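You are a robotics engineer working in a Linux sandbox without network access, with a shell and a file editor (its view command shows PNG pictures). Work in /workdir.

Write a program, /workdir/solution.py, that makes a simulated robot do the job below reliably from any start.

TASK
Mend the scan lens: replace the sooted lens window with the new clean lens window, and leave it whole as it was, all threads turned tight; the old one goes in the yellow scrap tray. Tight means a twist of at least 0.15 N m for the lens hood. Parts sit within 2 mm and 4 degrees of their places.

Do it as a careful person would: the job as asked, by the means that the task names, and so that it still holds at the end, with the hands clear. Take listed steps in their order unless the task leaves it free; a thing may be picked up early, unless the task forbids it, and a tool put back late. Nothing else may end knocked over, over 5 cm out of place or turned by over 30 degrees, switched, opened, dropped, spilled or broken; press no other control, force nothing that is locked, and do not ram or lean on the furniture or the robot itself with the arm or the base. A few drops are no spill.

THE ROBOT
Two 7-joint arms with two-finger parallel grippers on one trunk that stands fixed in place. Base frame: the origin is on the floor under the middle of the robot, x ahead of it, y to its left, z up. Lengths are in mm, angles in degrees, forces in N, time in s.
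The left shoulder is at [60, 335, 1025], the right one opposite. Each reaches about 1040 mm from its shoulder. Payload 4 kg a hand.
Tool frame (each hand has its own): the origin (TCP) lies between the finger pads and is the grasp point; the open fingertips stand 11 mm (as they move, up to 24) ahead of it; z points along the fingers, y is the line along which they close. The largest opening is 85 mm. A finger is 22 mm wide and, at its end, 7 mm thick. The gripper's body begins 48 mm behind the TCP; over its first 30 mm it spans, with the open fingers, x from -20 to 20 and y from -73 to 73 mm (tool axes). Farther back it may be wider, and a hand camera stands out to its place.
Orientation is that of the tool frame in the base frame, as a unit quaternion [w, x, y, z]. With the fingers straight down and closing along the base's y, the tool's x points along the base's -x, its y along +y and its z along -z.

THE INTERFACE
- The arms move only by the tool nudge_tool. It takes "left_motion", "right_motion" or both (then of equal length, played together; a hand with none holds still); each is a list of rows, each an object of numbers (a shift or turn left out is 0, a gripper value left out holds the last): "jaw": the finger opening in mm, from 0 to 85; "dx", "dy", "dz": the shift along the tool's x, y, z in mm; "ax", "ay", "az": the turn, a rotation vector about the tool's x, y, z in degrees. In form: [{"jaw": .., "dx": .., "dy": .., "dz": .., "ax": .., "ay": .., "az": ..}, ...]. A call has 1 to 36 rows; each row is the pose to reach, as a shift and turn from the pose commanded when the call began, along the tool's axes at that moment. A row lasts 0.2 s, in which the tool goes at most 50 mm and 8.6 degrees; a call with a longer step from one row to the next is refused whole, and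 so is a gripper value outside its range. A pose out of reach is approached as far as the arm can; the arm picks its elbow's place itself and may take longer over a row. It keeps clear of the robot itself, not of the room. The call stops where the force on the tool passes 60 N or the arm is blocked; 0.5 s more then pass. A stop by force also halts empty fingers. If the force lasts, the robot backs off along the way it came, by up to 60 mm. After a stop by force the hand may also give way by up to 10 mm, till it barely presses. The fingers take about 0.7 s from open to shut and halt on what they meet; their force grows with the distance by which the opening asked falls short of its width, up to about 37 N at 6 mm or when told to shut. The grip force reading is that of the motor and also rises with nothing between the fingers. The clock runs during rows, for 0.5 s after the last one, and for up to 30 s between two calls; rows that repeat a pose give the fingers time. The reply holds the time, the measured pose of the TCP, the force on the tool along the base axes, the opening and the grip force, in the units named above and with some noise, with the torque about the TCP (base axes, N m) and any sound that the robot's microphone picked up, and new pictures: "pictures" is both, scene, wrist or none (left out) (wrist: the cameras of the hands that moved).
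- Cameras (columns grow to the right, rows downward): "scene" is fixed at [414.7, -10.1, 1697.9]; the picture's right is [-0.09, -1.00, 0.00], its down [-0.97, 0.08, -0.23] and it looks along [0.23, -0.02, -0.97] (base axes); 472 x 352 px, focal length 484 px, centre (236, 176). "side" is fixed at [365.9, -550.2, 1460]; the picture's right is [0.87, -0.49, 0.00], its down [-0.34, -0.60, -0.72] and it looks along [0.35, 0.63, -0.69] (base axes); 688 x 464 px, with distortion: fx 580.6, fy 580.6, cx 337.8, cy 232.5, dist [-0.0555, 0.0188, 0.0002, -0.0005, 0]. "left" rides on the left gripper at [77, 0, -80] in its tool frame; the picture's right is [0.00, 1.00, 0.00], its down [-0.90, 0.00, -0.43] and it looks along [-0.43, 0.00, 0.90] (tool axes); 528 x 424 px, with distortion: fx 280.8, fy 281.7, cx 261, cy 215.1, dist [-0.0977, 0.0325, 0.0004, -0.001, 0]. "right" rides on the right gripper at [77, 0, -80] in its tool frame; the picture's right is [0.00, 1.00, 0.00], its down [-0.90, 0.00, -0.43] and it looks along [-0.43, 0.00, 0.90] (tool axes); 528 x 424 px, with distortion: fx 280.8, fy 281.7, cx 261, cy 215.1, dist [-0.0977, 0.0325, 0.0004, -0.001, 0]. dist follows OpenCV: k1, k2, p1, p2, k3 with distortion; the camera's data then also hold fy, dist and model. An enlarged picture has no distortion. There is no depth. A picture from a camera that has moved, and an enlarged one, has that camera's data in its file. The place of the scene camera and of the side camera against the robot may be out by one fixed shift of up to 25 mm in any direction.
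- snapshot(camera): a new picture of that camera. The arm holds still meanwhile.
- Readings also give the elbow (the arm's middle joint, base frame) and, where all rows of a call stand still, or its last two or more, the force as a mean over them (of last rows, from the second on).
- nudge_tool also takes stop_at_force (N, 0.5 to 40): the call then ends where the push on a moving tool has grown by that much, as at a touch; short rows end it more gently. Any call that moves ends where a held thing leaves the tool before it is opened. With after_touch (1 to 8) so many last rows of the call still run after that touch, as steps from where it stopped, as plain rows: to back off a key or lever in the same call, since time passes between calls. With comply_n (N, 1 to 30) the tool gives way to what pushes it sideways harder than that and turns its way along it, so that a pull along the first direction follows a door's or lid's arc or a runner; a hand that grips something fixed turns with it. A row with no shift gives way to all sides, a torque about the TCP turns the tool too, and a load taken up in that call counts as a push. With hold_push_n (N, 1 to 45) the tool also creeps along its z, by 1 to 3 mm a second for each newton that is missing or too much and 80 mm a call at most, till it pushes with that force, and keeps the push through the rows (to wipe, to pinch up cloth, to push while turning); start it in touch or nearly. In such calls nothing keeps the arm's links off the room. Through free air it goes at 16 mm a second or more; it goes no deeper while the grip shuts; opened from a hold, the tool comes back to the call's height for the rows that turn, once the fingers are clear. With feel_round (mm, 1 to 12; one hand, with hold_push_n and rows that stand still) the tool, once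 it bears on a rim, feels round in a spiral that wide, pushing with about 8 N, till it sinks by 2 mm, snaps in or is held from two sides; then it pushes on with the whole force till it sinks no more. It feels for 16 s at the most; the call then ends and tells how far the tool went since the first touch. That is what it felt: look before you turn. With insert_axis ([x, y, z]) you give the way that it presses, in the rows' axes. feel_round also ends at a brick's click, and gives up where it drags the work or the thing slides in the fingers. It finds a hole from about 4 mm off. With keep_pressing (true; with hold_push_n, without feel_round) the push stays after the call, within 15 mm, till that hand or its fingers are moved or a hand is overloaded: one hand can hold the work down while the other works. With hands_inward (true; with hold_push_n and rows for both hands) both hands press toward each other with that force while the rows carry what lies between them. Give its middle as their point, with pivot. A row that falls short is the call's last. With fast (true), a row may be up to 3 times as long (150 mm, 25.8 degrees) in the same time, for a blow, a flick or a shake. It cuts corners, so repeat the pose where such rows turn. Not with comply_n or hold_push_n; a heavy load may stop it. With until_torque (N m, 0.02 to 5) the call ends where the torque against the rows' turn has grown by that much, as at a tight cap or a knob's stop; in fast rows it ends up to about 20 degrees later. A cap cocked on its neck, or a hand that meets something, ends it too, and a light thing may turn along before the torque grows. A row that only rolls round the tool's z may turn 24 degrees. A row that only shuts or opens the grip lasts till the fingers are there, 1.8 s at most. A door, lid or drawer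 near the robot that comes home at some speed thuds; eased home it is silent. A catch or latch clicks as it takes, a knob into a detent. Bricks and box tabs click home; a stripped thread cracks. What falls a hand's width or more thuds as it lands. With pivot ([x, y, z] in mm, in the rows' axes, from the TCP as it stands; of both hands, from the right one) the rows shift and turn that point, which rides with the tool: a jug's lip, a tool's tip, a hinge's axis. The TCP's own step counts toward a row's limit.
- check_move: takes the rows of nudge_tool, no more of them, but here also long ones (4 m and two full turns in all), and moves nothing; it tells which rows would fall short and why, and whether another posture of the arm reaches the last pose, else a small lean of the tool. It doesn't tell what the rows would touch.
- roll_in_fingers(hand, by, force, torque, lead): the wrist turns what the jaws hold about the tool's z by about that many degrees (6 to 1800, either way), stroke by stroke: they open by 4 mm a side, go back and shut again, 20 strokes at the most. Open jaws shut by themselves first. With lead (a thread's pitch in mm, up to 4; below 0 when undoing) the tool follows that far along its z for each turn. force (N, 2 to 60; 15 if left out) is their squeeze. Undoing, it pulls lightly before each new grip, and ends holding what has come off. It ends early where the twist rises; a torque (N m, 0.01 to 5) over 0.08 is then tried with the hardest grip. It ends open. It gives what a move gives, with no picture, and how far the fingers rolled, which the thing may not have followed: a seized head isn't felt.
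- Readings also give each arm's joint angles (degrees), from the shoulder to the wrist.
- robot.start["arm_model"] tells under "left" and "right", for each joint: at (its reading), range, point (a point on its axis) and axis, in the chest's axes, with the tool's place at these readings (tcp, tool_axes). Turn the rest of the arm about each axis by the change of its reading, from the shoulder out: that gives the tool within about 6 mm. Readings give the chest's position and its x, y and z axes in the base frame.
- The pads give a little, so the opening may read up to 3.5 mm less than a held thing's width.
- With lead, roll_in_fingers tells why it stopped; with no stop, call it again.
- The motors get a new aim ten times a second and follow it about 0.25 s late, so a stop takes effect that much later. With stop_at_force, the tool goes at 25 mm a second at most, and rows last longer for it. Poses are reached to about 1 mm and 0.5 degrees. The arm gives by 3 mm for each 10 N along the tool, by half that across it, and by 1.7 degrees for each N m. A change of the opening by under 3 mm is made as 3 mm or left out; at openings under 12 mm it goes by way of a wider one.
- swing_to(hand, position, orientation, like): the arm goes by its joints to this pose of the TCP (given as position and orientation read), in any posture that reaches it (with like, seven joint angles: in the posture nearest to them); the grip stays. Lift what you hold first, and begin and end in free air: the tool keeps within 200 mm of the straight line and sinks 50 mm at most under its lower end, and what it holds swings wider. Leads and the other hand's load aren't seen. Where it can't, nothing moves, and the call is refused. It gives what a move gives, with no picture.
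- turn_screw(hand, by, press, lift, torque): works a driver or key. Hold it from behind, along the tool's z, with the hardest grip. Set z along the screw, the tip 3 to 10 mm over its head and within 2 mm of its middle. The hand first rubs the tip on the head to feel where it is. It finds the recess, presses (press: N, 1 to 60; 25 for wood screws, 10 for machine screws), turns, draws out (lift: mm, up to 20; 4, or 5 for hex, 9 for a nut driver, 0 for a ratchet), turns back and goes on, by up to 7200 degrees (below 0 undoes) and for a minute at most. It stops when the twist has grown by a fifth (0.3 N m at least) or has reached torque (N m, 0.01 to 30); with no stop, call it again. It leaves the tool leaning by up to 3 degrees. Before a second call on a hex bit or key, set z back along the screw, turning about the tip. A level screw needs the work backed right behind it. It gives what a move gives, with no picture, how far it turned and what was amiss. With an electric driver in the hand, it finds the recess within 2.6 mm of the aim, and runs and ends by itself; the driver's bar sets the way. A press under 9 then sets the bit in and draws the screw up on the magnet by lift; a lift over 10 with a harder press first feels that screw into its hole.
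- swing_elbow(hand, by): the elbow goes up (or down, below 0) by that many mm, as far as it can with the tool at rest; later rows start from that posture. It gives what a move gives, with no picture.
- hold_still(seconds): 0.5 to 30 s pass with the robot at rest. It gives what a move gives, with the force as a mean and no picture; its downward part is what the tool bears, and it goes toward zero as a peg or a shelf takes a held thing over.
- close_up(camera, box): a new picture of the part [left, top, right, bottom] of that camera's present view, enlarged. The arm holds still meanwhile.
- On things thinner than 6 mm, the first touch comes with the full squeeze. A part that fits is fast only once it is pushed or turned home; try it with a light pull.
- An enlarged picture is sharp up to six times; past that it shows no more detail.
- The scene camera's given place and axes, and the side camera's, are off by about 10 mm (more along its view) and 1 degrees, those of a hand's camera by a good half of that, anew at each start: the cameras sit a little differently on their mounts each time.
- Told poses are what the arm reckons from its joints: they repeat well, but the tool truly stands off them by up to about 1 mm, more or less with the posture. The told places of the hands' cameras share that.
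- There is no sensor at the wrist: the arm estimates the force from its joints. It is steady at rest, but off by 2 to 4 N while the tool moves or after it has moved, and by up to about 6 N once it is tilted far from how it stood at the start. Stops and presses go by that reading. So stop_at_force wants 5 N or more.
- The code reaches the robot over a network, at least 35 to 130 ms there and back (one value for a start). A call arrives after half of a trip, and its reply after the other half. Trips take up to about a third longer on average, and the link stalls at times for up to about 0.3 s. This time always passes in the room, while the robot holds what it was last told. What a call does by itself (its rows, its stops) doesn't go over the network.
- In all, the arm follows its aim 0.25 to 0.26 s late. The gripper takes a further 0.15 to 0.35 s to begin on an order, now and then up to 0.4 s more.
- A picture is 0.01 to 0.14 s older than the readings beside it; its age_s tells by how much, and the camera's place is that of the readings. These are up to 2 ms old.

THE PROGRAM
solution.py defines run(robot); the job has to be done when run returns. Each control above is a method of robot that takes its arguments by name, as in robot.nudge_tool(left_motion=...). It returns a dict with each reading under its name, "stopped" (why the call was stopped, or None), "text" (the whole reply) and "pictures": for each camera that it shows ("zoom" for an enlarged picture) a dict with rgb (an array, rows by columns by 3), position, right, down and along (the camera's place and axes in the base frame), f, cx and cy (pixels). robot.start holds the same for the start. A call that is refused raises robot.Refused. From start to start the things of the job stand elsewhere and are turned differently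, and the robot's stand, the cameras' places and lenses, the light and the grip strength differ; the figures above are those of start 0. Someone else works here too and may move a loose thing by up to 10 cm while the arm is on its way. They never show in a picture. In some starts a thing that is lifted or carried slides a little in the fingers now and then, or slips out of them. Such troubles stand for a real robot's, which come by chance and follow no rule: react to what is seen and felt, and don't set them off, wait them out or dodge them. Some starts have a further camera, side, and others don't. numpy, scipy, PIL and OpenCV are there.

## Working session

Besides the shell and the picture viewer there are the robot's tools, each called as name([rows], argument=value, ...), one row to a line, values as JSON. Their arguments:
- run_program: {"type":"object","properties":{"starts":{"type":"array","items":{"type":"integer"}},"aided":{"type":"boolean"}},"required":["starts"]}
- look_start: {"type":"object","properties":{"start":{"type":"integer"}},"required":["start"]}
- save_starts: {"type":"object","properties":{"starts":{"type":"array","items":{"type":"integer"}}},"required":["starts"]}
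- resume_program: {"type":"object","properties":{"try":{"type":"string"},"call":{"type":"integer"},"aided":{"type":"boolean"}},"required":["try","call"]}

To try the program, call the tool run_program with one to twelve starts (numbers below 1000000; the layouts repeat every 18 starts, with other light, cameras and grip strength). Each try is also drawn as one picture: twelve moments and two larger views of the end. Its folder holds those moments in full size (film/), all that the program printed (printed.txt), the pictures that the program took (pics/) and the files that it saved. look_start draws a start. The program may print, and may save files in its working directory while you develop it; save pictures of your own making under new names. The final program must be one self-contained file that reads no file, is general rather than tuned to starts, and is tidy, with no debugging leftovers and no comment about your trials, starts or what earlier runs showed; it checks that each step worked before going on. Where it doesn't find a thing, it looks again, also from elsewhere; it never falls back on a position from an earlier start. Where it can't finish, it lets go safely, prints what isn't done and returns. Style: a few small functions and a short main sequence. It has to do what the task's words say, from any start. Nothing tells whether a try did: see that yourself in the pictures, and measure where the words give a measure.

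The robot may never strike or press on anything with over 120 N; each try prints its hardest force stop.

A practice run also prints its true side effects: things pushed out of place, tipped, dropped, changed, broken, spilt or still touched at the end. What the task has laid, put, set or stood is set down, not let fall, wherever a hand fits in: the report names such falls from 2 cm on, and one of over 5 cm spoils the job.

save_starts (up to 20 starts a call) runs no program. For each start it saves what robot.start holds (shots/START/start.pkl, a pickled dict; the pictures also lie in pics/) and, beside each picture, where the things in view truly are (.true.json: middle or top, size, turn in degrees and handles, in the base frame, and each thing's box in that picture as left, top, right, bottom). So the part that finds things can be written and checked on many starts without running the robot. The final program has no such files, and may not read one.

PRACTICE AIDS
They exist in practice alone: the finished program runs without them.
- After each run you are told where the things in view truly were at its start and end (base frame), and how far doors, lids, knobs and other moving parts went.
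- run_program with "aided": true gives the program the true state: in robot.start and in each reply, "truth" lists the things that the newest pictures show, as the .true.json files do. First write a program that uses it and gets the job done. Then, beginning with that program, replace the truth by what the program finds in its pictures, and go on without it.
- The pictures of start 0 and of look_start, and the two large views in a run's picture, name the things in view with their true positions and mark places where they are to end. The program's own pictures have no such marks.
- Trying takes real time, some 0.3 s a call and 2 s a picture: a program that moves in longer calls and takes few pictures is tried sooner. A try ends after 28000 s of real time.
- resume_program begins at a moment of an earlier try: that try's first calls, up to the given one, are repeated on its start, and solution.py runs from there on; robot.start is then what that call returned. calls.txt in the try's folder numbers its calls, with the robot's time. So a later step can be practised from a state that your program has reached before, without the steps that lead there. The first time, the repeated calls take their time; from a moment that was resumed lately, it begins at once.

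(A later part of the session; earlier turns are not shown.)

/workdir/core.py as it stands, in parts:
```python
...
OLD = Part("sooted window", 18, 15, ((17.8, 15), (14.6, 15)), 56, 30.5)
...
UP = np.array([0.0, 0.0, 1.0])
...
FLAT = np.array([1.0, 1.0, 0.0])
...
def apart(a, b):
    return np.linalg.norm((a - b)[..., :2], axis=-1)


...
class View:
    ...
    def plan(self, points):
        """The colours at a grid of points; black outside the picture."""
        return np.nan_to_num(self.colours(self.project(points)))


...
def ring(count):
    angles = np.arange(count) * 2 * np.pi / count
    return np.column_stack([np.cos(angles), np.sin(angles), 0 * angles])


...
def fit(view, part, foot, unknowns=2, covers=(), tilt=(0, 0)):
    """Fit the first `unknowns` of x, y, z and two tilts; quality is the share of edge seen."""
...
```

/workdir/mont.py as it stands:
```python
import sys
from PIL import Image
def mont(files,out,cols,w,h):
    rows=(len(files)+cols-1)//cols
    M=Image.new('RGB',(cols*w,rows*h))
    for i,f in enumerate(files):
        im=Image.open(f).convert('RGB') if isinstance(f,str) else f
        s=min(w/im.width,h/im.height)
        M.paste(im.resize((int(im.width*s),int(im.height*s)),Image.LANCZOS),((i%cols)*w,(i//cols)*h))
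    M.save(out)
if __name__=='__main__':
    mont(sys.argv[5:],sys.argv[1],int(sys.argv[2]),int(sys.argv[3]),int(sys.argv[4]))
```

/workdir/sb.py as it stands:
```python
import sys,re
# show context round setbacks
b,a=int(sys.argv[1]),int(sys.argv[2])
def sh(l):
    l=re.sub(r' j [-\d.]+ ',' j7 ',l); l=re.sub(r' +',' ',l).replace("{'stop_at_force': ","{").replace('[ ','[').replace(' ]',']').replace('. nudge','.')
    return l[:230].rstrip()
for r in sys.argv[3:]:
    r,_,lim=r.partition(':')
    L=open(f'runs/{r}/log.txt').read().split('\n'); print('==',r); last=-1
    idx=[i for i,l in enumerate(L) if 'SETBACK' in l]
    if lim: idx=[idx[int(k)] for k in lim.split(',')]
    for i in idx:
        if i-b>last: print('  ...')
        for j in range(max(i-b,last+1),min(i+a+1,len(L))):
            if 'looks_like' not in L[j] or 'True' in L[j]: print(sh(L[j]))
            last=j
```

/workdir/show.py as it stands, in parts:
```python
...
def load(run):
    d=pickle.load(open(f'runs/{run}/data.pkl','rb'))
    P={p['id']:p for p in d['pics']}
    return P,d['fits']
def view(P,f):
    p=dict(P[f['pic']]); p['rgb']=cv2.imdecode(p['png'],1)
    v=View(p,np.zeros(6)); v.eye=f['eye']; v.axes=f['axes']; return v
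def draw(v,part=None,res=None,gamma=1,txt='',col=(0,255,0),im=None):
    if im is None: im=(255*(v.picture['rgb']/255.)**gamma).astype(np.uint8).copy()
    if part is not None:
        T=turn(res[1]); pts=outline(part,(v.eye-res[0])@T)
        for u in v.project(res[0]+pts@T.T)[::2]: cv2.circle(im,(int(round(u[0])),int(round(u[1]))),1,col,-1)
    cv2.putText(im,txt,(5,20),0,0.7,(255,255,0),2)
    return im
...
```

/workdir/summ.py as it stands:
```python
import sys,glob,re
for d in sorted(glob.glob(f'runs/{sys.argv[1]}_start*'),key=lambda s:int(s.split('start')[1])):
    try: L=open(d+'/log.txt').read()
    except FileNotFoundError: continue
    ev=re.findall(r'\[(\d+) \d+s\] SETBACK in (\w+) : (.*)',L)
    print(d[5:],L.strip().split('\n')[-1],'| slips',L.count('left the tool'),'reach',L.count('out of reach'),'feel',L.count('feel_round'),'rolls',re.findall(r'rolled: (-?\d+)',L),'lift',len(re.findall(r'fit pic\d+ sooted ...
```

run_program(starts=[1,3,5,8,10,11,12,13,14,15,17,7], aided=true)

```text
start 1: the program ran to its end; ended at 553 s after 218 calls; force stops 0; side effects: none; picture: runs/015_start1/film.png
truly, at the start (base frame, mm): scan lens middle [660.0, -29.0, 770.0], turned -123.0 degrees; clean lens window middle [469.0, -143.0, 753.0], turned -96.0 degrees; window collar middle [660.0, -29.0, 808.0], turned -123.0 degrees; lens hood middle [660.0, -29.0, 806.0], turned -123.0 degrees; sooted lens window middle [660.0, -29.0, 803.0], turned -123.0 degrees; lens scrap top [840.0, 131.0, 744.0], turned -128.0 degrees; lens parts board middle [533.0, -148.0, 743.0], turned -133.0 degrees; scan lens leaflet middle [732.0, -300.0, 873.0], turned -133.0 degrees; amber laser shield middle [846.0, -457.0, 1060.0], slid to 165.0 (shut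 0.0, open 165.0); yellow scrap tray middle [840.0, 131.0, 753.0], turned -128.0 degrees
truly, at the end (base frame, mm): scan lens middle [659.0, -30.0, 770.0], turned -123.0 degrees; clean lens window middle [659.0, -30.0, 803.0], turned -105.0 degrees; window collar middle [660.0, -30.0, 808.0], turned -125.0 degrees; lens hood middle [659.0, -30.0, 805.0], turned -102.0 degrees; sooted lens window middle [830.0, 132.0, 751.0], turned -100.0 degrees; lens scrap top [838.0, 133.0, 744.0], turned -128.0 degrees; scan lens leaflet middle [732.0, -300.0, 873.0], turned -133.0 degrees; lens parts board middle [533.0, -148.0, 743.0], turned -133.0 degrees; amber laser shield middle [846.0, -457.0, 1060.0], slid to 165.0 (shut 0.0, open 165.0)
truly, parts that move: amber laser shield slides from 0 (shut) to 165 (open) mm: 165 at the start, 165 to 165 on the way, 165 at the end
The scan lens is mended and the sooted window lies in the scrap tray.

start 3: the program ran to its end; ended at 527 s after 216 calls; force stops 0; side effects: none; picture: runs/015_start3/film.png
truly, at the start (base frame, mm): scan lens middle [619.0, -6.0, 770.0], turned -95.0 degrees; clean lens window middle [660.0, -221.0, 753.0], turned 98.0 degrees; window collar middle [619.0, -6.0, 808.0], turned -95.0 degrees; lens hood middle [619.0, -6.0, 806.0], turned -95.0 degrees; sooted lens window middle [619.0, -6.0, 803.0], turned -95.0 degrees; lens scrap top [591.0, 214.0, 744.0], turned -98.0 degrees; yellow scrap tray middle [591.0, 214.0, 753.0], turned -98.0 degrees; lens parts board middle [640.0, -207.0, 743.0], turned -113.0 degrees; grey spacer middle [838.0, 183.0, 748.0], turned -90.0 degrees; scan lens leaflet middle [890.0, -140.0, 873.0], turned -90.0 degrees
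truly, at the end (base frame, mm): scan lens middle [618.0, -5.0, 770.0], turned -93.0 degrees; clean lens window middle [618.0, -5.0, 803.0], turned 116.0 degrees; window collar middle [618.0, -5.0, 808.0], turned -97.0 degrees; lens hood middle [618.0, -5.0, 805.0], turned -56.0 degrees; sooted lens window middle [590.0, 213.0, 751.0], turned -74.0 degrees; lens scrap top [591.0, 214.0, 744.0], turned -98.0 degrees; yellow scrap tray middle [591.0, 214.0, 753.0], turned -98.0 degrees; lens parts board middle [640.0, -207.0, 743.0], turned -113.0 degrees
The scan lens is mended and the sooted window lies in the scrap tray.

start 5: the program ran to its end; ended at 582 s after 259 calls; force stops 0; side effects: none; picture: runs/015_start5/film.png
truly, at the start (base frame, mm): scan lens middle [615.0, -12.0, 770.0], turned -84.0 degrees; clean lens window middle [711.0, -173.0, 753.0], turned 157.0 degrees; window collar middle [615.0, -12.0, 808.0], turned -84.0 degrees; lens hood middle [615.0, -12.0, 806.0], turned -84.0 degrees; sooted lens window middle [615.0, -12.0, 803.0], turned -84.0 degrees; lens scrap top [634.0, 254.0, 744.0], turned -78.0 degrees; yellow scrap tray middle [634.0, 254.0, 753.0], turned -78.0 degrees; lens parts board middle [645.0, -198.0, 743.0], turned -93.0 degrees
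truly, at the end (base frame, mm): scan lens middle [614.0, -12.0, 770.0], turned -86.0 degrees; clean lens window middle [614.0, -12.0, 803.0], turned 174.0 degrees; window collar middle [614.0, -12.0, 808.0], turned -88.0 degrees; lens hood middle [614.0, -12.0, 805.0], turned -104.0 degrees; sooted lens window middle [633.0, 251.0, 751.0], turned -59.0 degrees; lens scrap top [634.0, 254.0, 744.0], turned -78.0 degrees; yellow scrap tray middle [634.0, 254.0, 753.0], turned -78.0 degrees; lens parts board middle [646.0, -197.0, 743.0], turned -93.0 degrees
truly, parts that move: amber laser shield slides from 0 (shut) to 165 (open) mm: 165 at the start, 165 to 165 on the way, 165 at the end
Setback: the window collar did not go onto its seat
Setback: the window collar did not get down to its place
The scan lens is mended and the sooted window lies in the scrap tray.

start 8: the program ran to its end; ended at 538 s after 214 calls; force stops 0; side effects: none; picture: runs/015_start8/film.png
truly, at the start (base frame, mm): scan lens middle [634.0, -58.0, 770.0], turned -78.0 degrees; clean lens window middle [675.0, -267.0, 753.0], turned -91.0 degrees; window collar middle [634.0, -58.0, 808.0], turned -78.0 degrees; lens hood middle [634.0, -58.0, 806.0], turned -78.0 degrees; sooted lens window middle [634.0, -58.0, 803.0], turned -78.0 degrees; lens scrap top [683.0, 205.0, 744.0], turned -99.0 degrees; yellow scrap tray middle [683.0, 205.0, 753.0], turned -99.0 degrees; lens parts board middle [655.0, -283.0, 743.0], turned -81.0 degrees; grey spacer middle [838.0, 133.0, 748.0], turned -90.0 degrees
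truly, at the end (base frame, mm): scan lens middle [632.0, -59.0, 770.0], turned -75.0 degrees; clean lens window middle [632.0, -59.0, 803.0], turned -79.0 degrees; window collar middle [632.0, -58.0, 808.0], turned -77.0 degrees; lens hood middle [632.0, -59.0, 805.0], turned -44.0 degrees; sooted lens window middle [682.0, 203.0, 751.0], turned -46.0 degrees; lens scrap top [683.0, 205.0, 744.0], turned -99.0 degrees; lens parts board middle [655.0, -283.0, 743.0], turned -81.0 degrees; yellow scrap tray middle [683.0, 205.0, 753.0], turned -99.0 degrees
The scan lens is mended and the sooted window lies in the scrap tray.

start 10: the program ran to its end; ended at 194 s after 79 calls; force stops 0; side effects: none; picture: runs/015_start10/film.png
truly, at the start (base frame, mm): scan lens middle [665.0, 7.0, 770.0], turned -142.0 degrees; clean lens window middle [540.0, -95.0, 753.0], turned 74.0 degrees; window collar middle [665.0, 7.0, 808.0], turned -142.0 degrees; lens hood middle [665.0, 7.0, 806.0], turned -142.0 degrees; sooted lens window middle [665.0, 7.0, 803.0], turned -142.0 degrees; lens scrap top [810.0, 102.0, 744.0], turned -146.0 degrees; lens parts board middle [532.0, -192.0, 743.0], turned -148.0 degrees; scan lens leaflet middle [737.0, -316.0, 873.0], turned -134.0 degrees; filter plug middle [516.0, -361.0, 628.0], turned -45.0 degrees; amber laser shield middle [846.0, -457.0, 1060.0], slid to 165.0 (shut 0.0, open 165.0)
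truly, at the end (base frame, mm): scan lens middle [665.0, 7.0, 770.0], turned -141.0 degrees; clean lens window middle [540.0, -95.0, 753.0], turned 74.0 degrees; window collar middle [665.0, 7.0, 808.0], turned -140.0 degrees; lens hood middle [546.0, -167.0, 759.0], turned -72.0 degrees; sooted lens window middle [665.0, 7.0, 803.0], turned -141.0 degrees; lens scrap top [810.0, 102.0, 744.0], turned -146.0 degrees; scan lens leaflet middle [737.0, -316.0, 873.0], turned -134.0 degrees; lens parts board middle [532.0, -192.0, 743.0], turned -148.0 degrees; amber laser shield middle [846.0, -457.0, 1060.0], slid to 165.0 (shut 0.0, open 165.0); filter plug middle [516.0, -361.0, 628.0], turned -45.0 degrees
truly, parts that move: amber laser shield slides from 0 (shut) to 165 (open) mm: 165 at the start, 165 to 165 on the way, 165 at the end
Setback: the left arm did not get to its place
Setback: the left arm did not get to its place
Setback: the left arm did not get to its place
Setback: the left arm did not get to its place
Setback: the left arm did not get to its place
Setback: the left arm did not get to its place
Setback: the left arm did not get to its place
Setback: the left arm did not get to its place
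Stopped, as too many setbacks. Not done: take off the lens hood, take off the window collar, scrap the sooted window, put on the clean window, put on the window collar, screw on the lens hood.

start 11: the program ran to its end; ended at 666 s after 307 calls; force stops 0; side effects: none; picture: runs/015_start11/film.png
truly, at the start (base frame, mm): scan lens middle [647.0, -88.0, 770.0], turned -138.0 degrees; clean lens window middle [731.0, -263.0, 753.0], turned -14.0 degrees; window collar middle [647.0, -88.0, 808.0], turned -138.0 degrees; lens hood middle [647.0, -88.0, 806.0], turned -138.0 degrees; sooted lens window middle [647.0, -88.0, 803.0], turned -138.0 degrees; lens scrap top [670.0, 98.0, 744.0], turned -112.0 degrees; lens parts board middle [676.0, -293.0, 743.0], turned -83.0 degrees; yellow scrap tray middle [670.0, 98.0, 753.0], turned -112.0 degrees
truly, at the end (base frame, mm): scan lens middle [646.0, -88.0, 770.0], turned -138.0 degrees; clean lens window middle [646.0, -88.0, 803.0], turned 87.0 degrees; window collar middle [646.0, -88.0, 808.0], turned -155.0 degrees; lens hood middle [646.0, -88.0, 805.0], turned 81.0 degrees; sooted lens window middle [667.0, 98.0, 751.0], turned 94.0 degrees; lens scrap top [670.0, 98.0, 744.0], turned -112.0 degrees; lens parts board middle [676.0, -292.0, 743.0], turned -83.0 degrees; yellow scrap tray middle [670.0, 98.0, 753.0], turned -112.0 degrees
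truly, parts that move: amber laser shield slides from 0 (shut) to 165 (open) mm: 165 at the start, 165 to 165 on the way, 165 at the end
Setback: the clean window did not go onto its seat
Setback: the fingers missed the clean window
Setback: the clean window sits askew in the fingers
The scan lens is mended and the sooted window lies in the scrap tray.

start 12: the program ran to its end; ended at 556 s after 248 calls; force stops 0; side effects: none; picture: runs/015_start12/film.png
truly, at the start (base frame, mm): scan lens middle [660.0, 23.0, 770.0], turned -81.0 degrees; clean lens window middle [690.0, -166.0, 753.0], turned -144.0 degrees; window collar middle [660.0, 23.0, 808.0], turned -81.0 degrees; lens hood middle [660.0, 23.0, 806.0], turned -81.0 degrees; sooted lens window middle [660.0, 23.0, 803.0], turned -81.0 degrees; lens scrap top [727.0, 231.0, 744.0], turned -119.0 degrees; lens parts board middle [713.0, -245.0, 743.0], turned -81.0 degrees; yellow scrap tray middle [727.0, 231.0, 753.0], turned -119.0 degrees
truly, at the end (base frame, mm): scan lens middle [659.0, 22.0, 770.0], turned -76.0 degrees; clean lens window middle [659.0, 22.0, 803.0], turned -131.0 degrees; window collar middle [659.0, 22.0, 808.0], turned -78.0 degrees; lens hood middle [659.0, 22.0, 805.0], turned -94.0 degrees; sooted lens window middle [723.0, 227.0, 751.0], turned -101.0 degrees; lens scrap top [727.0, 231.0, 744.0], turned -119.0 degrees; lens parts board middle [713.0, -245.0, 743.0], turned -81.0 degrees; yellow scrap tray middle [727.0, 231.0, 753.0], turned -119.0 degrees
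Setback: the left arm did not get to its place
Setback: the lens hood is not where it was
The scan lens is mended and the sooted window lies in the scrap tray.

start 13: the program ran to its end; ended at 588 s after 258 calls; force stops 0; side effects: none; picture: runs/015_start13/film.png
truly, at the start (base frame, mm): scan lens middle [614.0, -51.0, 770.0], turned -136.0 degrees; clean lens window middle [564.0, -261.0, 752.0], turned -26.0 degrees; window collar middle [614.0, -51.0, 808.0], turned -136.0 degrees; lens hood middle [614.0, -51.0, 806.0], turned -136.0 degrees; sooted lens window middle [614.0, -51.0, 803.0], turned -136.0 degrees; lens scrap top [676.0, 182.0, 744.0], turned -67.0 degrees; lens parts board middle [657.0, -263.0, 743.0], turned -98.0 degrees; yellow scrap tray middle [676.0, 182.0, 753.0], turned -67.0 degrees
truly, at the end (base frame, mm): scan lens middle [613.0, -53.0, 770.0], turned -130.0 degrees; clean lens window middle [613.0, -53.0, 803.0], turned -12.0 degrees; window collar middle [613.0, -53.0, 808.0], turned -133.0 degrees; lens hood middle [613.0, -53.0, 805.0], turned -86.0 degrees; sooted lens window middle [674.0, 180.0, 751.0], turned -107.0 degrees; lens scrap top [676.0, 182.0, 744.0], turned -67.0 degrees; lens parts board middle [657.0, -263.0, 743.0], turned -98.0 degrees; yellow scrap tray middle [676.0, 182.0, 753.0], turned -67.0 degrees
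truly, parts that move: amber laser shield slides from 0 (shut) to 165 (open) mm: 165 at the start, 165 to 165 on the way, 165 at the end
Setback: the clean window sits askew in the fingers
Setback: the clean window is not where it was
The scan lens is mended and the sooted window lies in the scrap tray.

start 14: the program ran to its end; ended at 553 s after 245 calls; force stops 0; side effects: none; picture: runs/015_start14/film.png
truly, at the start (base frame, mm): scan lens middle [612.0, -122.0, 770.0], turned -106.0 degrees; clean lens window middle [689.0, -361.0, 753.0], turned -114.0 degrees; window collar middle [612.0, -122.0, 808.0], turned -106.0 degrees; lens hood middle [612.0, -122.0, 806.0], turned -106.0 degrees; sooted lens window middle [612.0, -122.0, 803.0], turned -106.0 degrees; lens scrap top [611.0, 123.0, 744.0], turned -100.0 degrees; yellow scrap tray middle [611.0, 123.0, 753.0], turned -100.0 degrees; lens parts board middle [655.0, -337.0, 743.0], turned -91.0 degrees
truly, at the end (base frame, mm): scan lens middle [612.0, -122.0, 770.0], turned -108.0 degrees; clean lens window middle [612.0, -122.0, 803.0], turned -103.0 degrees; window collar middle [612.0, -122.0, 808.0], turned -110.0 degrees; lens hood middle [612.0, -122.0, 805.0], turned -51.0 degrees; sooted lens window middle [611.0, 121.0, 751.0], turned -111.0 degrees; lens scrap top [611.0, 123.0, 744.0], turned -100.0 degrees; lens parts board middle [655.0, -337.0, 743.0], turned -91.0 degrees; yellow scrap tray middle [611.0, 123.0, 753.0], turned -100.0 degrees
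truly, parts that move: amber laser shield slides from 0 (shut) to 165 (open) mm: 165 at the start, 165 to 165 on the way, 165 at the end
Setback: the clean window is not where it was
The scan lens is mended and the sooted window lies in the scrap tray.

start 15: the program ran to its end; ended at 529 s after 214 calls; force stops 0; side effects: none; picture: runs/015_start15/film.png
truly, at the start (base frame, mm): scan lens middle [631.0, -82.0, 770.0], turned -118.0 degrees; clean lens window middle [618.0, -219.0, 753.0], turned -27.0 degrees; window collar middle [631.0, -82.0, 808.0], turned -118.0 degrees; lens hood middle [631.0, -82.0, 806.0], turned -118.0 degrees; sooted lens window middle [631.0, -82.0, 803.0], turned -118.0 degrees; lens scrap top [643.0, 125.0, 744.0], turned -130.0 degrees; yellow scrap tray middle [643.0, 125.0, 753.0], turned -130.0 degrees; lens parts board middle [671.0, -293.0, 743.0], turned -101.0 degrees; grey spacer middle [838.0, 133.0, 748.0], turned -90.0 degrees
truly, at the end (base frame, mm): scan lens middle [631.0, -83.0, 770.0], turned -113.0 degrees; clean lens window middle [631.0, -83.0, 803.0], turned -22.0 degrees; window collar middle [631.0, -83.0, 808.0], turned -116.0 degrees; lens hood middle [631.0, -83.0, 805.0], turned -74.0 degrees; sooted lens window middle [642.0, 125.0, 751.0], turned -92.0 degrees; lens scrap top [643.0, 125.0, 744.0], turned -130.0 degrees; lens parts board middle [671.0, -293.0, 743.0], turned -101.0 degrees; yellow scrap tray middle [643.0, 125.0, 753.0], turned -130.0 degrees
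The scan lens is mended and the sooted window lies in the scrap tray.

start 17: the program ran to its end; ended at 595 s after 265 calls; force stops 0; side effects: none; picture: runs/015_start17/film.png
truly, at the start (base frame, mm): scan lens middle [615.0, -77.0, 770.0], turned -86.0 degrees; clean lens window middle [730.0, -256.0, 753.0], turned -86.0 degrees; window collar middle [615.0, -77.0, 808.0], turned -86.0 degrees; lens hood middle [615.0, -77.0, 806.0], turned -86.0 degrees; sooted lens window middle [615.0, -77.0, 803.0], turned -86.0 degrees; lens scrap top [585.0, 92.0, 744.0], turned -95.0 degrees; yellow scrap tray middle [585.0, 92.0, 753.0], turned -95.0 degrees; lens parts board middle [659.0, -318.0, 743.0], turned -81.0 degrees
truly, at the end (base frame, mm): scan lens middle [614.0, -78.0, 770.0], turned -87.0 degrees; clean lens window middle [614.0, -77.0, 803.0], turned -71.0 degrees; window collar middle [614.0, -77.0, 808.0], turned -91.0 degrees; lens hood middle [614.0, -78.0, 805.0], turned 145.0 degrees; sooted lens window middle [584.0, 97.0, 751.0], turned -72.0 degrees; lens scrap top [585.0, 93.0, 744.0], turned -95.0 degrees; lens parts board middle [659.0, -318.0, 743.0], turned -81.0 degrees; yellow scrap tray middle [585.0, 93.0, 753.0], turned -95.0 degrees
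truly, parts that move: amber laser shield slides from 0 (shut) to 165 (open) mm: 165 at the start, 165 to 165 on the way, 165 at the end
Setback: the right arm did not get to its place
Setback: the fingers missed the lens hood
Setback: the lens hood sits askew in the fingers
The scan lens is mended and the sooted window lies in the scrap tray.

start 7: the program ran to its end; ended at 461 s after 202 calls; force stops 0; side effects: none; picture: runs/015_start7/film.png
truly, at the start (base frame, mm): scan lens middle [642.0, 41.0, 770.0], turned -100.0 degrees; clean lens window middle [584.0, -251.0, 753.0], turned 98.0 degrees; window collar middle [642.0, 41.0, 808.0], turned -100.0 degrees; lens hood middle [642.0, 41.0, 806.0], turned -100.0 degrees; sooted lens window middle [642.0, 41.0, 803.0], turned -100.0 degrees; lens scrap top [633.0, 252.0, 744.0], turned -65.0 degrees; yellow scrap tray middle [633.0, 252.0, 753.0], turned -65.0 degrees; lens parts board middle [646.0, -219.0, 743.0], turned -68.0 degrees; grey spacer middle [838.0, 183.0, 748.0], turned -90.0 degrees
truly, at the end (base frame, mm): scan lens middle [642.0, 41.0, 770.0], turned -101.0 degrees; clean lens window middle [642.0, 40.0, 803.0], turned 119.0 degrees; window collar middle [641.0, 40.0, 808.0], turned -101.0 degrees; lens hood middle [642.0, 41.0, 805.0], turned -96.0 degrees; sooted lens window middle [631.0, 249.0, 751.0], turned -80.0 degrees; lens scrap top [633.0, 252.0, 744.0], turned -65.0 degrees; yellow scrap tray middle [633.0, 252.0, 753.0], turned -65.0 degrees; lens parts board middle [646.0, -219.0, 743.0], turned -68.0 degrees
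The scan lens is mended and the sooted window lies in the scrap tray.
```

```bash
cd /workdir; python3 summ.py 015 | cut -c1-330; python3 sb.py 7 6 015_start10:0,1; grep -h "out of reach" runs/015_start10/log.txt | sed 's/  */ /g' | head -3
```

```text
015_start1 [218 553s] END real 535 | slips 0 reach 0 feel 0 rolls ['-770', '-401', '1020', '120'] lift 4 []
015_start3 [216 527s] END real 530 | slips 0 reach 0 feel 0 rolls ['-770', '-411', '1030', '97'] lift 4 []
015_start5 [259 582s] END real 579 | slips 0 reach 0 feel 1 rolls ['-770', '-410', '1030', '97'] lift 4 ['169:insert:window collar did not go onto its seat', '174:set_down:window collar did not get down to its place']
015_start7 [202 461s] END real 469 | slips 0 reach 0 feel 0 rolls ['-840', '-300', '770', '346'] lift 1 []
015_start8 [214 538s] END real 538 | slips 0 reach 0 feel 0 rolls ['-770', '-411', '1030', '97'] lift 4 []
015_start10 [79 194s] END real 226 | slips 0 reach 9 feel 0 rolls ['-840', '-300'] lift 0 ['66:carry:left arm did not get to its place', '67:carry:left arm did not get to its place', '68:carry:left arm did not get to its place', '69:carry:left arm did not get to its place', '70:carry:left arm did not get to its place', '71:carry
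015_start11 [307 666s] END real 604 | slips 0 reach 0 feel 1 rolls ['-780', '-590', '1030', '97'] lift 4 ['157:insert:clean window did not go onto its seat', '181:grasp:fingers missed the clean window', '203:insert:clean window sits askew in the fingers']
015_start12 [248 556s] END real 520 | slips 1 reach 0 feel 0 rolls ['-820', '-308', '760', '362'] lift 4 ['114:carry:left arm did not get to its place', '191:grasp:lens hood is not where it was']
015_start13 [258 588s] END real 554 | slips 0 reach 0 feel 0 rolls ['-770', '-411', '1030', '72'] lift 4 ['137:insert:clean window sits askew in the fingers', '158:grasp:clean window is not where it was']
015_start14 [245 553s] END real 534 | slips 0 reach 0 feel 0 rolls ['-780', '-420', '1030', '97'] lift 4 ['145:grasp:clean window is not where it was']
015_start15 [214 530s] END real 511 | slips 0 reach 0 feel 0 rolls ['-780', '-411', '1030', '97'] lift 4 []
015_start17 [265 595s] END real 583 | slips 2 reach 0 feel 1 rolls ['-780', '-600', '1030', '106'] lift 4 ['67:carry:right arm did not get to its place', '181:grasp:fingers missed the lens hood', '203:insert:lens hood sits askew in the fingers']
== 015_start10
  ...
[64 173s] park left (left)
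[64 173s] free_place lens hood (left) -> [535.84 -181.08 6.]
[64 173s] set_down left [535.84 -181.08 6.]
[65 174s] . l [663.9, 6.8, 849.3] z [0.2 0.2] w 54.0 F [0.5, -2.3, -1.2] j7 122.1
[65 174s] TRUE lens hood [665.0, 7.0, 830.0] tilt 0 yaw -83.0
[66 177s] . l [546.6, -165.5, 806.5] z [-0.1 0.1] w 54.0 F [0.8, -2.2, -1.4] j7 96.0 left hand out of reach, approached as far as the arm can: row 10 (row 10: the arm would meet the other arm; short by 19.0 mm and 1.0 degrees)
[66 177s] TRUE lens hood [547.0, -165.0, 787.0] tilt 0 yaw -73.0
[66 177s] SETBACK in carry : the left arm did not get to its place
[66 177s] free_hands
[66 177s] park left (left)
[66 177s] free_place lens hood (left) -> [535.84 -181.08 6.]
[66 177s] set_down left [535.84 -181.08 6.]
[67 178s] . l [545.5, -166.8, 806.2] z [-0.1 0.1] w 54.0 F [1.0, -0.3, -1.1] j7 95.9 left hand out of reach, approached as far as the arm can: row 1 (row 1: the arm would meet the other arm; short by 18.0 mm and 1.0 degrees)
[67 178s] TRUE lens hood [546.0, -167.0, 787.0] tilt 0 yaw -73.0
[67 178s] SETBACK in carry : the left arm did not get to its place
[67 178s] free_hands
[67 178s] park left (left)
[67 178s] free_place lens hood (left) -> [535.84 -181.08 6.]
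[67 178s] set_down left [535.84 -181.08 6.]
[68 178s] . l [545.7, -166.8, 806.6] z [-0.1 0.1] w 54.0 F [1.0, -0.3, -1.2] j7 95.9 left hand out of reach, approached as far as the arm can: row 1 (row 1: the arm would meet the other arm; short by 18.0 mm and 1.0 degrees)
[68 178s] SETBACK in carry : the left arm did not get to its place
[66 177s] . nudge l [546.6, -165.5, 806.5] z [-0.1 0.1] w 54.0 F [0.8, -2.2, -1.4] j 34.7 96.0 left hand out of reach, approached as far as the arm can: row 10 (row 10: the arm would meet the other arm; short by 19.0 mm and 1.0 degrees)
[67 178s] . nudge l [545.5, -166.8, 806.2] z [-0.1 0.1] w 54.0 F [1.0, -0.3, -1.1] j 34.6 95.9 left hand out of reach, approached as far as the arm can: row 1 (row 1: the arm would meet the other arm; short by 18.0 mm and 1.0 degrees)
[68 178s] . nudge l [545.7, -166.8, 806.6] z [-0.1 0.1] w 54.0 F [1.0, -0.3, -1.2] j 34.6 95.9 left hand out of reach, approached as far as the arm can: row 1 (row 1: the arm would meet the other arm; short by 18.0 mm and 1.0 degrees)
```

View /workdir/runs/015_start10/film.png

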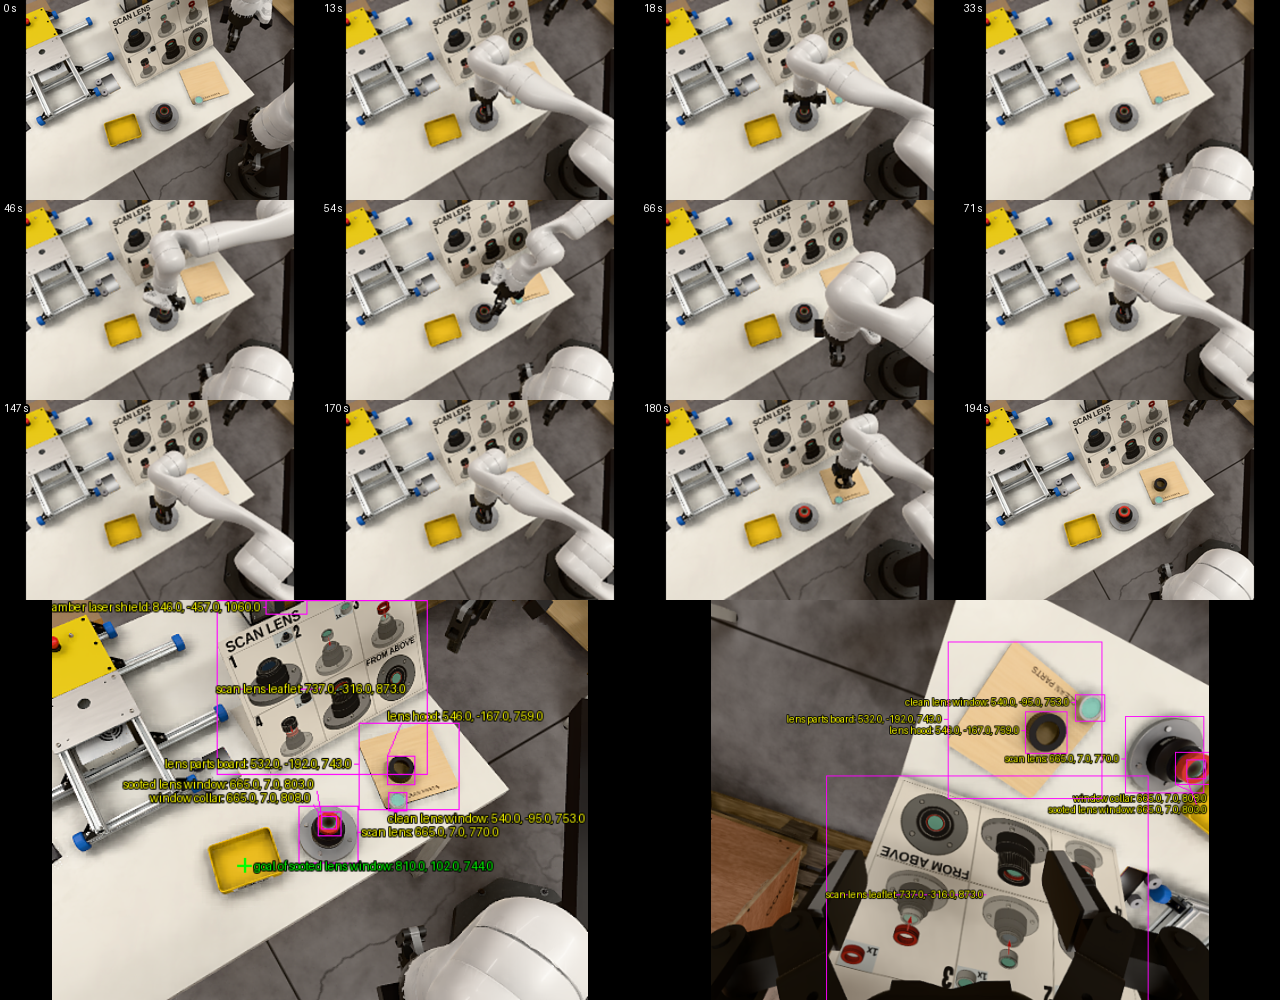

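```bash
cd /workdir && for s in 1 3 5 7 8 11 12 13 14 15 17; do grep -h "fit pic[0-9]* sooted" runs/015_start$s/log.txt | sed 's/  */ /g' | head -2; done; python3 show.py 4 015_start1 $(grep -o "fit pic[0-9]* sooted" runs/015_start1/log.txt | head -1 | tr -dc 0-9) 015_start3 $(grep -o "fit pic[0-9]* sooted" runs/015_start3/log.txt | head -1| tr -dc 0-9) 015_start7 $(grep -o "fit pic[0-9]* sooted" runs/015_start7/log.txt | head -1| tr -dc 0-9) 015_start12 $(grep -o "fit pic[0-9]* sooted" runs/015_start12/log.txt | head -1| tr -dc 0-9); python3 - <<'EOF'
import pickle,glob
for f in sorted(glob.glob('shots/*/start.pkl'),key=lambda s:int(s.split('/')[1]))[:18]:
    s=pickle.load(open(f,'rb')); print(f.split('/')[1],s['left_position'],s['right_position'],end=' | ')
EOF
```

```text
[86 261s] fit pic86 sooted window [659.94 -29.89 794.81] -> ([659.69 -29.37 794.81] [0. 0. 0.] 0.49) err [-0.31 0.63 -1.19]
[90 275s] fit pic90 sooted window [659.94 -29.89 794.81] -> ([659.67 -29.48 794.81] [0. 0. 0.] 0.48) err [-0.33 0.52 -1.19]
[84 249s] fit pic84 sooted window [618.59 -5.87 795.18] -> ([617.94 -5.76 795.18] [0. 0. 0.] 0.46) err [-0.06 -0.76 -0.82]
[88 262s] fit pic88 sooted window [618.59 -5.87 795.18] -> ([617.85 -5.7 795.18] [0. 0. 0.] 0.46) err [-0.15 -0.7 -0.82]
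[88 231s] fit pic88 sooted window [615.08 -12.33 794.95] -> ([614.63 -12.32 794.95] [0. 0. 0.] 0.47) err [-0.37 -0.32 -1.05]
[92 245s] fit pic92 sooted window [615.08 -12.33 794.95] -> ([614.53 -12.05 794.95] [0. 0. 0.] 0.45) err [-0.47 -0.05 -1.05]
[84 207s] fit pic84 sooted window [643.29 41.28 795.91] -> ([643.87 41.24 795.91] [0. 0. 0.] 0.98) err [ 0.87 0.24 -0.09]
[82 250s] fit pic82 sooted window [632.78 -58.31 795.12] -> ([632.49 -59.37 795.12] [0. 0. 0.] 0.50) err [ 0.49 -0.37 -0.88]
[86 263s] fit pic86 sooted window [632.78 -58.31 795.12] -> ([632.51 -59.3 795.12] [0. 0. 0.] 0.46) err [ 0.51 -0.3 -0.88]
[82 241s] fit pic82 sooted window [647.34 -88.95 795.02] -> ([647.37 -88.8 795.02] [0. 0. 0.] 0.43) err [ 0.37 -0.8 -0.98]
[86 255s] fit pic86 sooted window [647.34 -88.95 795.02] -> ([647.44 -88.93 795.02] [0. 0. 0.] 0.42) err [ 0.44 -0.93 -0.98]
[81 215s] fit pic81 sooted window [660.21 21.96 795.43] -> ([660.19 21.18 795.43] [0. 0. 0.] 0.49) err [ 0.19 -1.82 -0.57]
[85 228s] fit pic85 sooted window [660.21 21.96 795.43] -> ([660.23 21.37 795.43] [0. 0. 0.] 0.46) err [ 0.23 -0.63 -0.57]
[82 246s] fit pic82 sooted window [614.3 -52.93 796.01] -> ([613.18 -52.93 796.01] [0. 0. 0.] 0.48) err [-0.82 0.07 0.01]
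[86 260s] fit pic86 sooted window [614.3 -52.93 796.01] -> ([613.49 -52.89 796.01] [0. 0. 0.] 0.48) err [-0.51 0.11 0.01]
[82 229s] fit pic82 sooted window [ 611.68 -122.25 795.78] -> ([ 611.82 -121.57 795.78] [0. 0. 0.] 0.47) err [-0.18 0.43 -0.22]
[86 243s] fit pic86 sooted window [ 611.68 -122.25 795.78] -> ([ 611.88 -121.61 795.78] [0. 0. 0.] 0.44) err [-0.12 0.39 -0.22]
[82 250s] fit pic82 sooted window [631.93 -82.34 795.16] -> ([631.36 -82.81 795.16] [0. 0. 0.] 0.53) err [ 0.36 -0.81 -0.84]
[86 264s] fit pic86 sooted window [631.93 -82.34 795.16] -> ([631.81 -82.83 795.16] [0. 0. 0.] 0.51) err [-0.19 -0.83 -0.84]
[87 248s] fit pic87 sooted window [615.22 -77.1 795.58] -> ([614.59 -76.87 795.58] [0. 0. 0.] 0.47) err [-0.41 0.13 -0.42]
[91 262s] fit pic91 sooted window [615.22 -77.1 795.58] -> ([614.86 -77.14 795.58] [0. 0. 0.] 0.49) err [-0.14 -0.14 -0.42]
0 [490.4, 233.0, 1039.6] [431.7, -159.3, 1065.9] | 1 [513.0, 180.2, 1017.3] [480.4, -253.5, 1053.9] | 2 [475.2, 264.7, 1085.0] [522.8, -146.1, 999.6] | 3 [513.1, 178.6, 1027.1] [495.1, -224.5, 1004.8] | 4 [478.1, 257.7, 1038.3] [513.5, -178.3, 1008.1] | 5 [488.5, 238.4, 1066.2] [427.0, -171.0, 1092.2] | 6 [507.3, 195.6, 1009.8] [435.9, -146.7, 1081.4] | 7 [500.0, 212.4, 1026.8] [432.6, -155.8, 1088.9] | 8 [502.5, 205.9, 1016.4] [463.0, -284.7, 1060.9] | 9 [506.1, 286.2, 1015.2] [490.8, -234.1, 1052.7] | 10 [433.1, 154.6, 1093.6] [495.5, -223.8, 1014.5] | 11 [448.8, 100.1, 1085.7] [448.2, -307.7, 1033.0] | 12 [473.2, 266.2, 1038.9] [504.0, -201.6, 1016.2] | 13 [440.6, 131.0, 1085.2] [420.3, -186.9, 1071.3] | 14 [450.2, 92.3, 1033.8] [446.6, -309.7, 1063.0] | 15 [517.3, 167.4, 1034.9] [480.3, -255.0, 1073.1] | 16 [481.2, 253.6, 1008.5] [455.6, -62.4, 994.1] | 17 [509.5, 188.9, 1046.7] [462.9, -284.8, 1026.1] | 
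```

View /tmp/m.png

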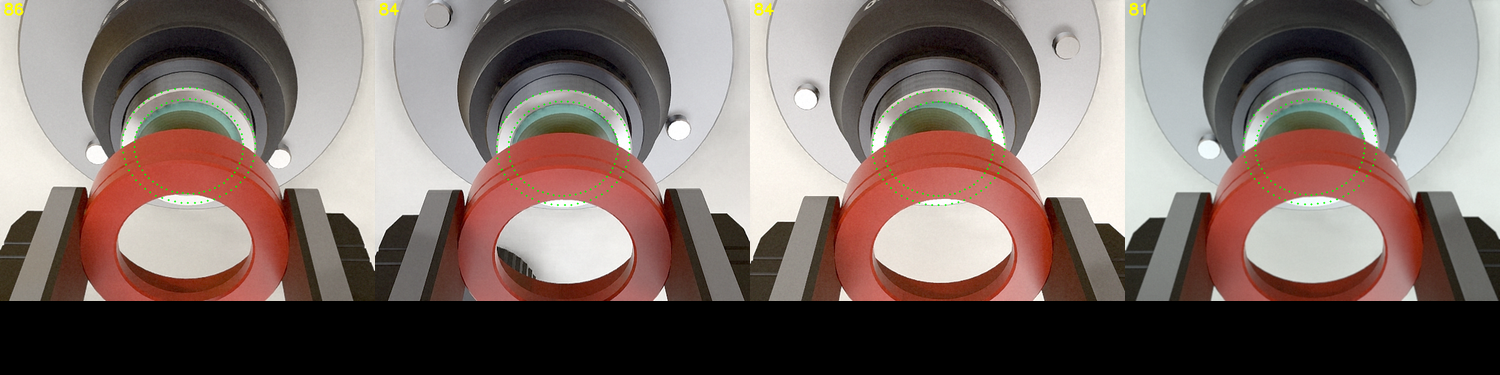

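```bash
cd /workdir && cat > t11.py <<'EOF'
from show import *
import glob
ims=[]
def test(v,seat):
    out=[]
    for d in [(0,0,0),(1,1,-1),(-1,1,1),(1,-1,1),(-1,-1,-1)]:
        s=seat+d; f=fit(v,OLD,s,covers=[(23,s+43*UP)])
        toward=(v.eye-s)*FLAT
        arc=ring(36)[ring(36)@toward>0.6*np.linalg.norm(toward)]
        b=np.median(v.plan(s+15*UP+np.arange(14,19)[:,None,None]*arc).min(2),axis=1).max()
        out.append(f'{f.quality:.2f}/{apart(f.foot,s):.1f}/{b:.0f}')
    return out
for r in sorted(glob.glob('runs/015*/data.pkl'))+['runs/013_start0/data.pkl']:
    r=r.split('/')[1]; P,F=load(r); n=0
    for f in F:
        t=[t for t in P[f['pic']]['truth'] if t['name']=='scan lens']
        if not t: continue
        seat=np.r_[t[0]['centre'][:2],796]
        if f['stack'][-1]=='lift_collar' and n==0:
            n=1; print(r,'seated',test(view(P,f),f['res'][0]))
        if f['stack'][-1]=='insert' and f['part']=='scan lens' and n==1 or r=='013_start0' and f['pic']==126 and n==0:
            n=2; v=view(P,f); print(r,'   empty',test(v,seat)); ims.append(Image.fromarray(draw(v,OLD,(seat,np.zeros(3)))))
mont(ims[-6:],'/tmp/m.png',6,250,250)
EOF
python3 t11.py
```

```text
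015_start1 seated ['0.48/0.0/142', '0.47/1.3/132', '0.50/1.0/133', '0.94/1.0/121', '0.48/1.6/156']
015_start1    empty ['0.28/2.3/10', '0.34/2.1/10', '0.30/0.8/8', '0.29/0.4/112', '0.30/2.1/8']
015_start11 seated ['0.42/0.0/106', '0.45/1.5/114', '0.46/0.8/104', '0.45/1.9/106', '0.44/1.5/106']
015_start11    empty ['0.35/3.0/4', '0.36/3.1/5', '0.36/2.1/4', '0.26/0.6/6', '0.37/2.7/5']
015_start12 seated ['0.48/0.0/138', '0.86/0.2/136', '0.48/1.4/116', '0.92/1.7/149', '0.50/1.8/130']
015_start12    empty ['0.37/2.3/5', '0.33/2.3/6', '0.31/0.9/5', '0.36/0.4/84', '0.25/0.6/5']
015_start13 seated ['0.50/0.1/122', '0.49/1.5/128', '0.51/1.0/118', '0.49/1.9/120', '0.49/1.5/126']
015_start13    empty ['0.18/1.8/4', '0.22/1.1/4', '0.42/2.3/4', '0.31/2.0/4', '0.38/2.5/4']
015_start14 seated ['0.48/0.0/118', '0.47/1.5/123', '0.49/1.0/116', '0.50/1.8/117', '0.44/1.5/111']
015_start14    empty ['0.21/1.8/5', '0.19/2.6/6', '0.34/2.7/5', '0.28/1.5/11', '0.32/3.0/5']
015_start15 seated ['0.51/0.0/120', '0.49/1.5/131', '0.50/1.0/116', '0.50/1.8/117', '0.48/1.5/118']
015_start15    empty ['0.28/1.6/8', '0.32/1.6/6', '0.34/2.5/4', '0.29/1.0/110', '0.36/3.2/5']
015_start17 seated ['0.44/0.1/111', '0.42/1.5/115', '0.44/1.1/111', '0.44/1.8/101', '0.44/1.5/109']
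015_start17    empty ['0.33/0.7/4', '0.23/0.4/6', '0.24/0.8/5', '0.34/1.9/15', '0.40/3.0/5']
015_start3 seated ['0.46/0.0/150', '0.45/1.3/156', '0.51/0.9/138', '0.47/1.9/154', '0.47/1.6/149']
015_start3    empty ['0.32/2.0/21', '0.33/1.5/32', '0.34/2.5/16', '0.35/0.5/156', '0.27/1.7/11']
015_start5 seated ['0.49/0.1/109', '0.47/1.4/119', '0.49/0.9/106', '0.46/1.8/117', '0.46/1.6/119']
015_start5    empty ['0.35/1.0/90', '0.31/1.5/89', '0.29/2.1/9', '0.33/1.1/125', '0.36/2.1/6']
015_start7 seated ['0.98/0.0/157', '0.97/1.0/130', '0.96/1.3/139', '0.50/1.6/150', '0.50/1.1/152']
015_start7    empty ['0.26/1.4/6', '0.28/1.7/6', '0.37/2.2/6', '0.33/1.3/13', '0.55/3.0/8']
015_start8 seated ['0.50/0.0/116', '0.52/1.4/123', '0.49/0.9/110', '0.48/1.9/114', '0.53/1.6/114']
015_start8    empty ['0.41/1.9/5', '0.42/1.9/5', '0.47/1.4/4', '0.42/0.4/107', '0.43/1.7/4']
013_start0    empty ['0.23/2.7/36', '0.19/2.9/36', '0.17/2.4/36', '0.15/2.4/37', '0.27/2.2/35']
```

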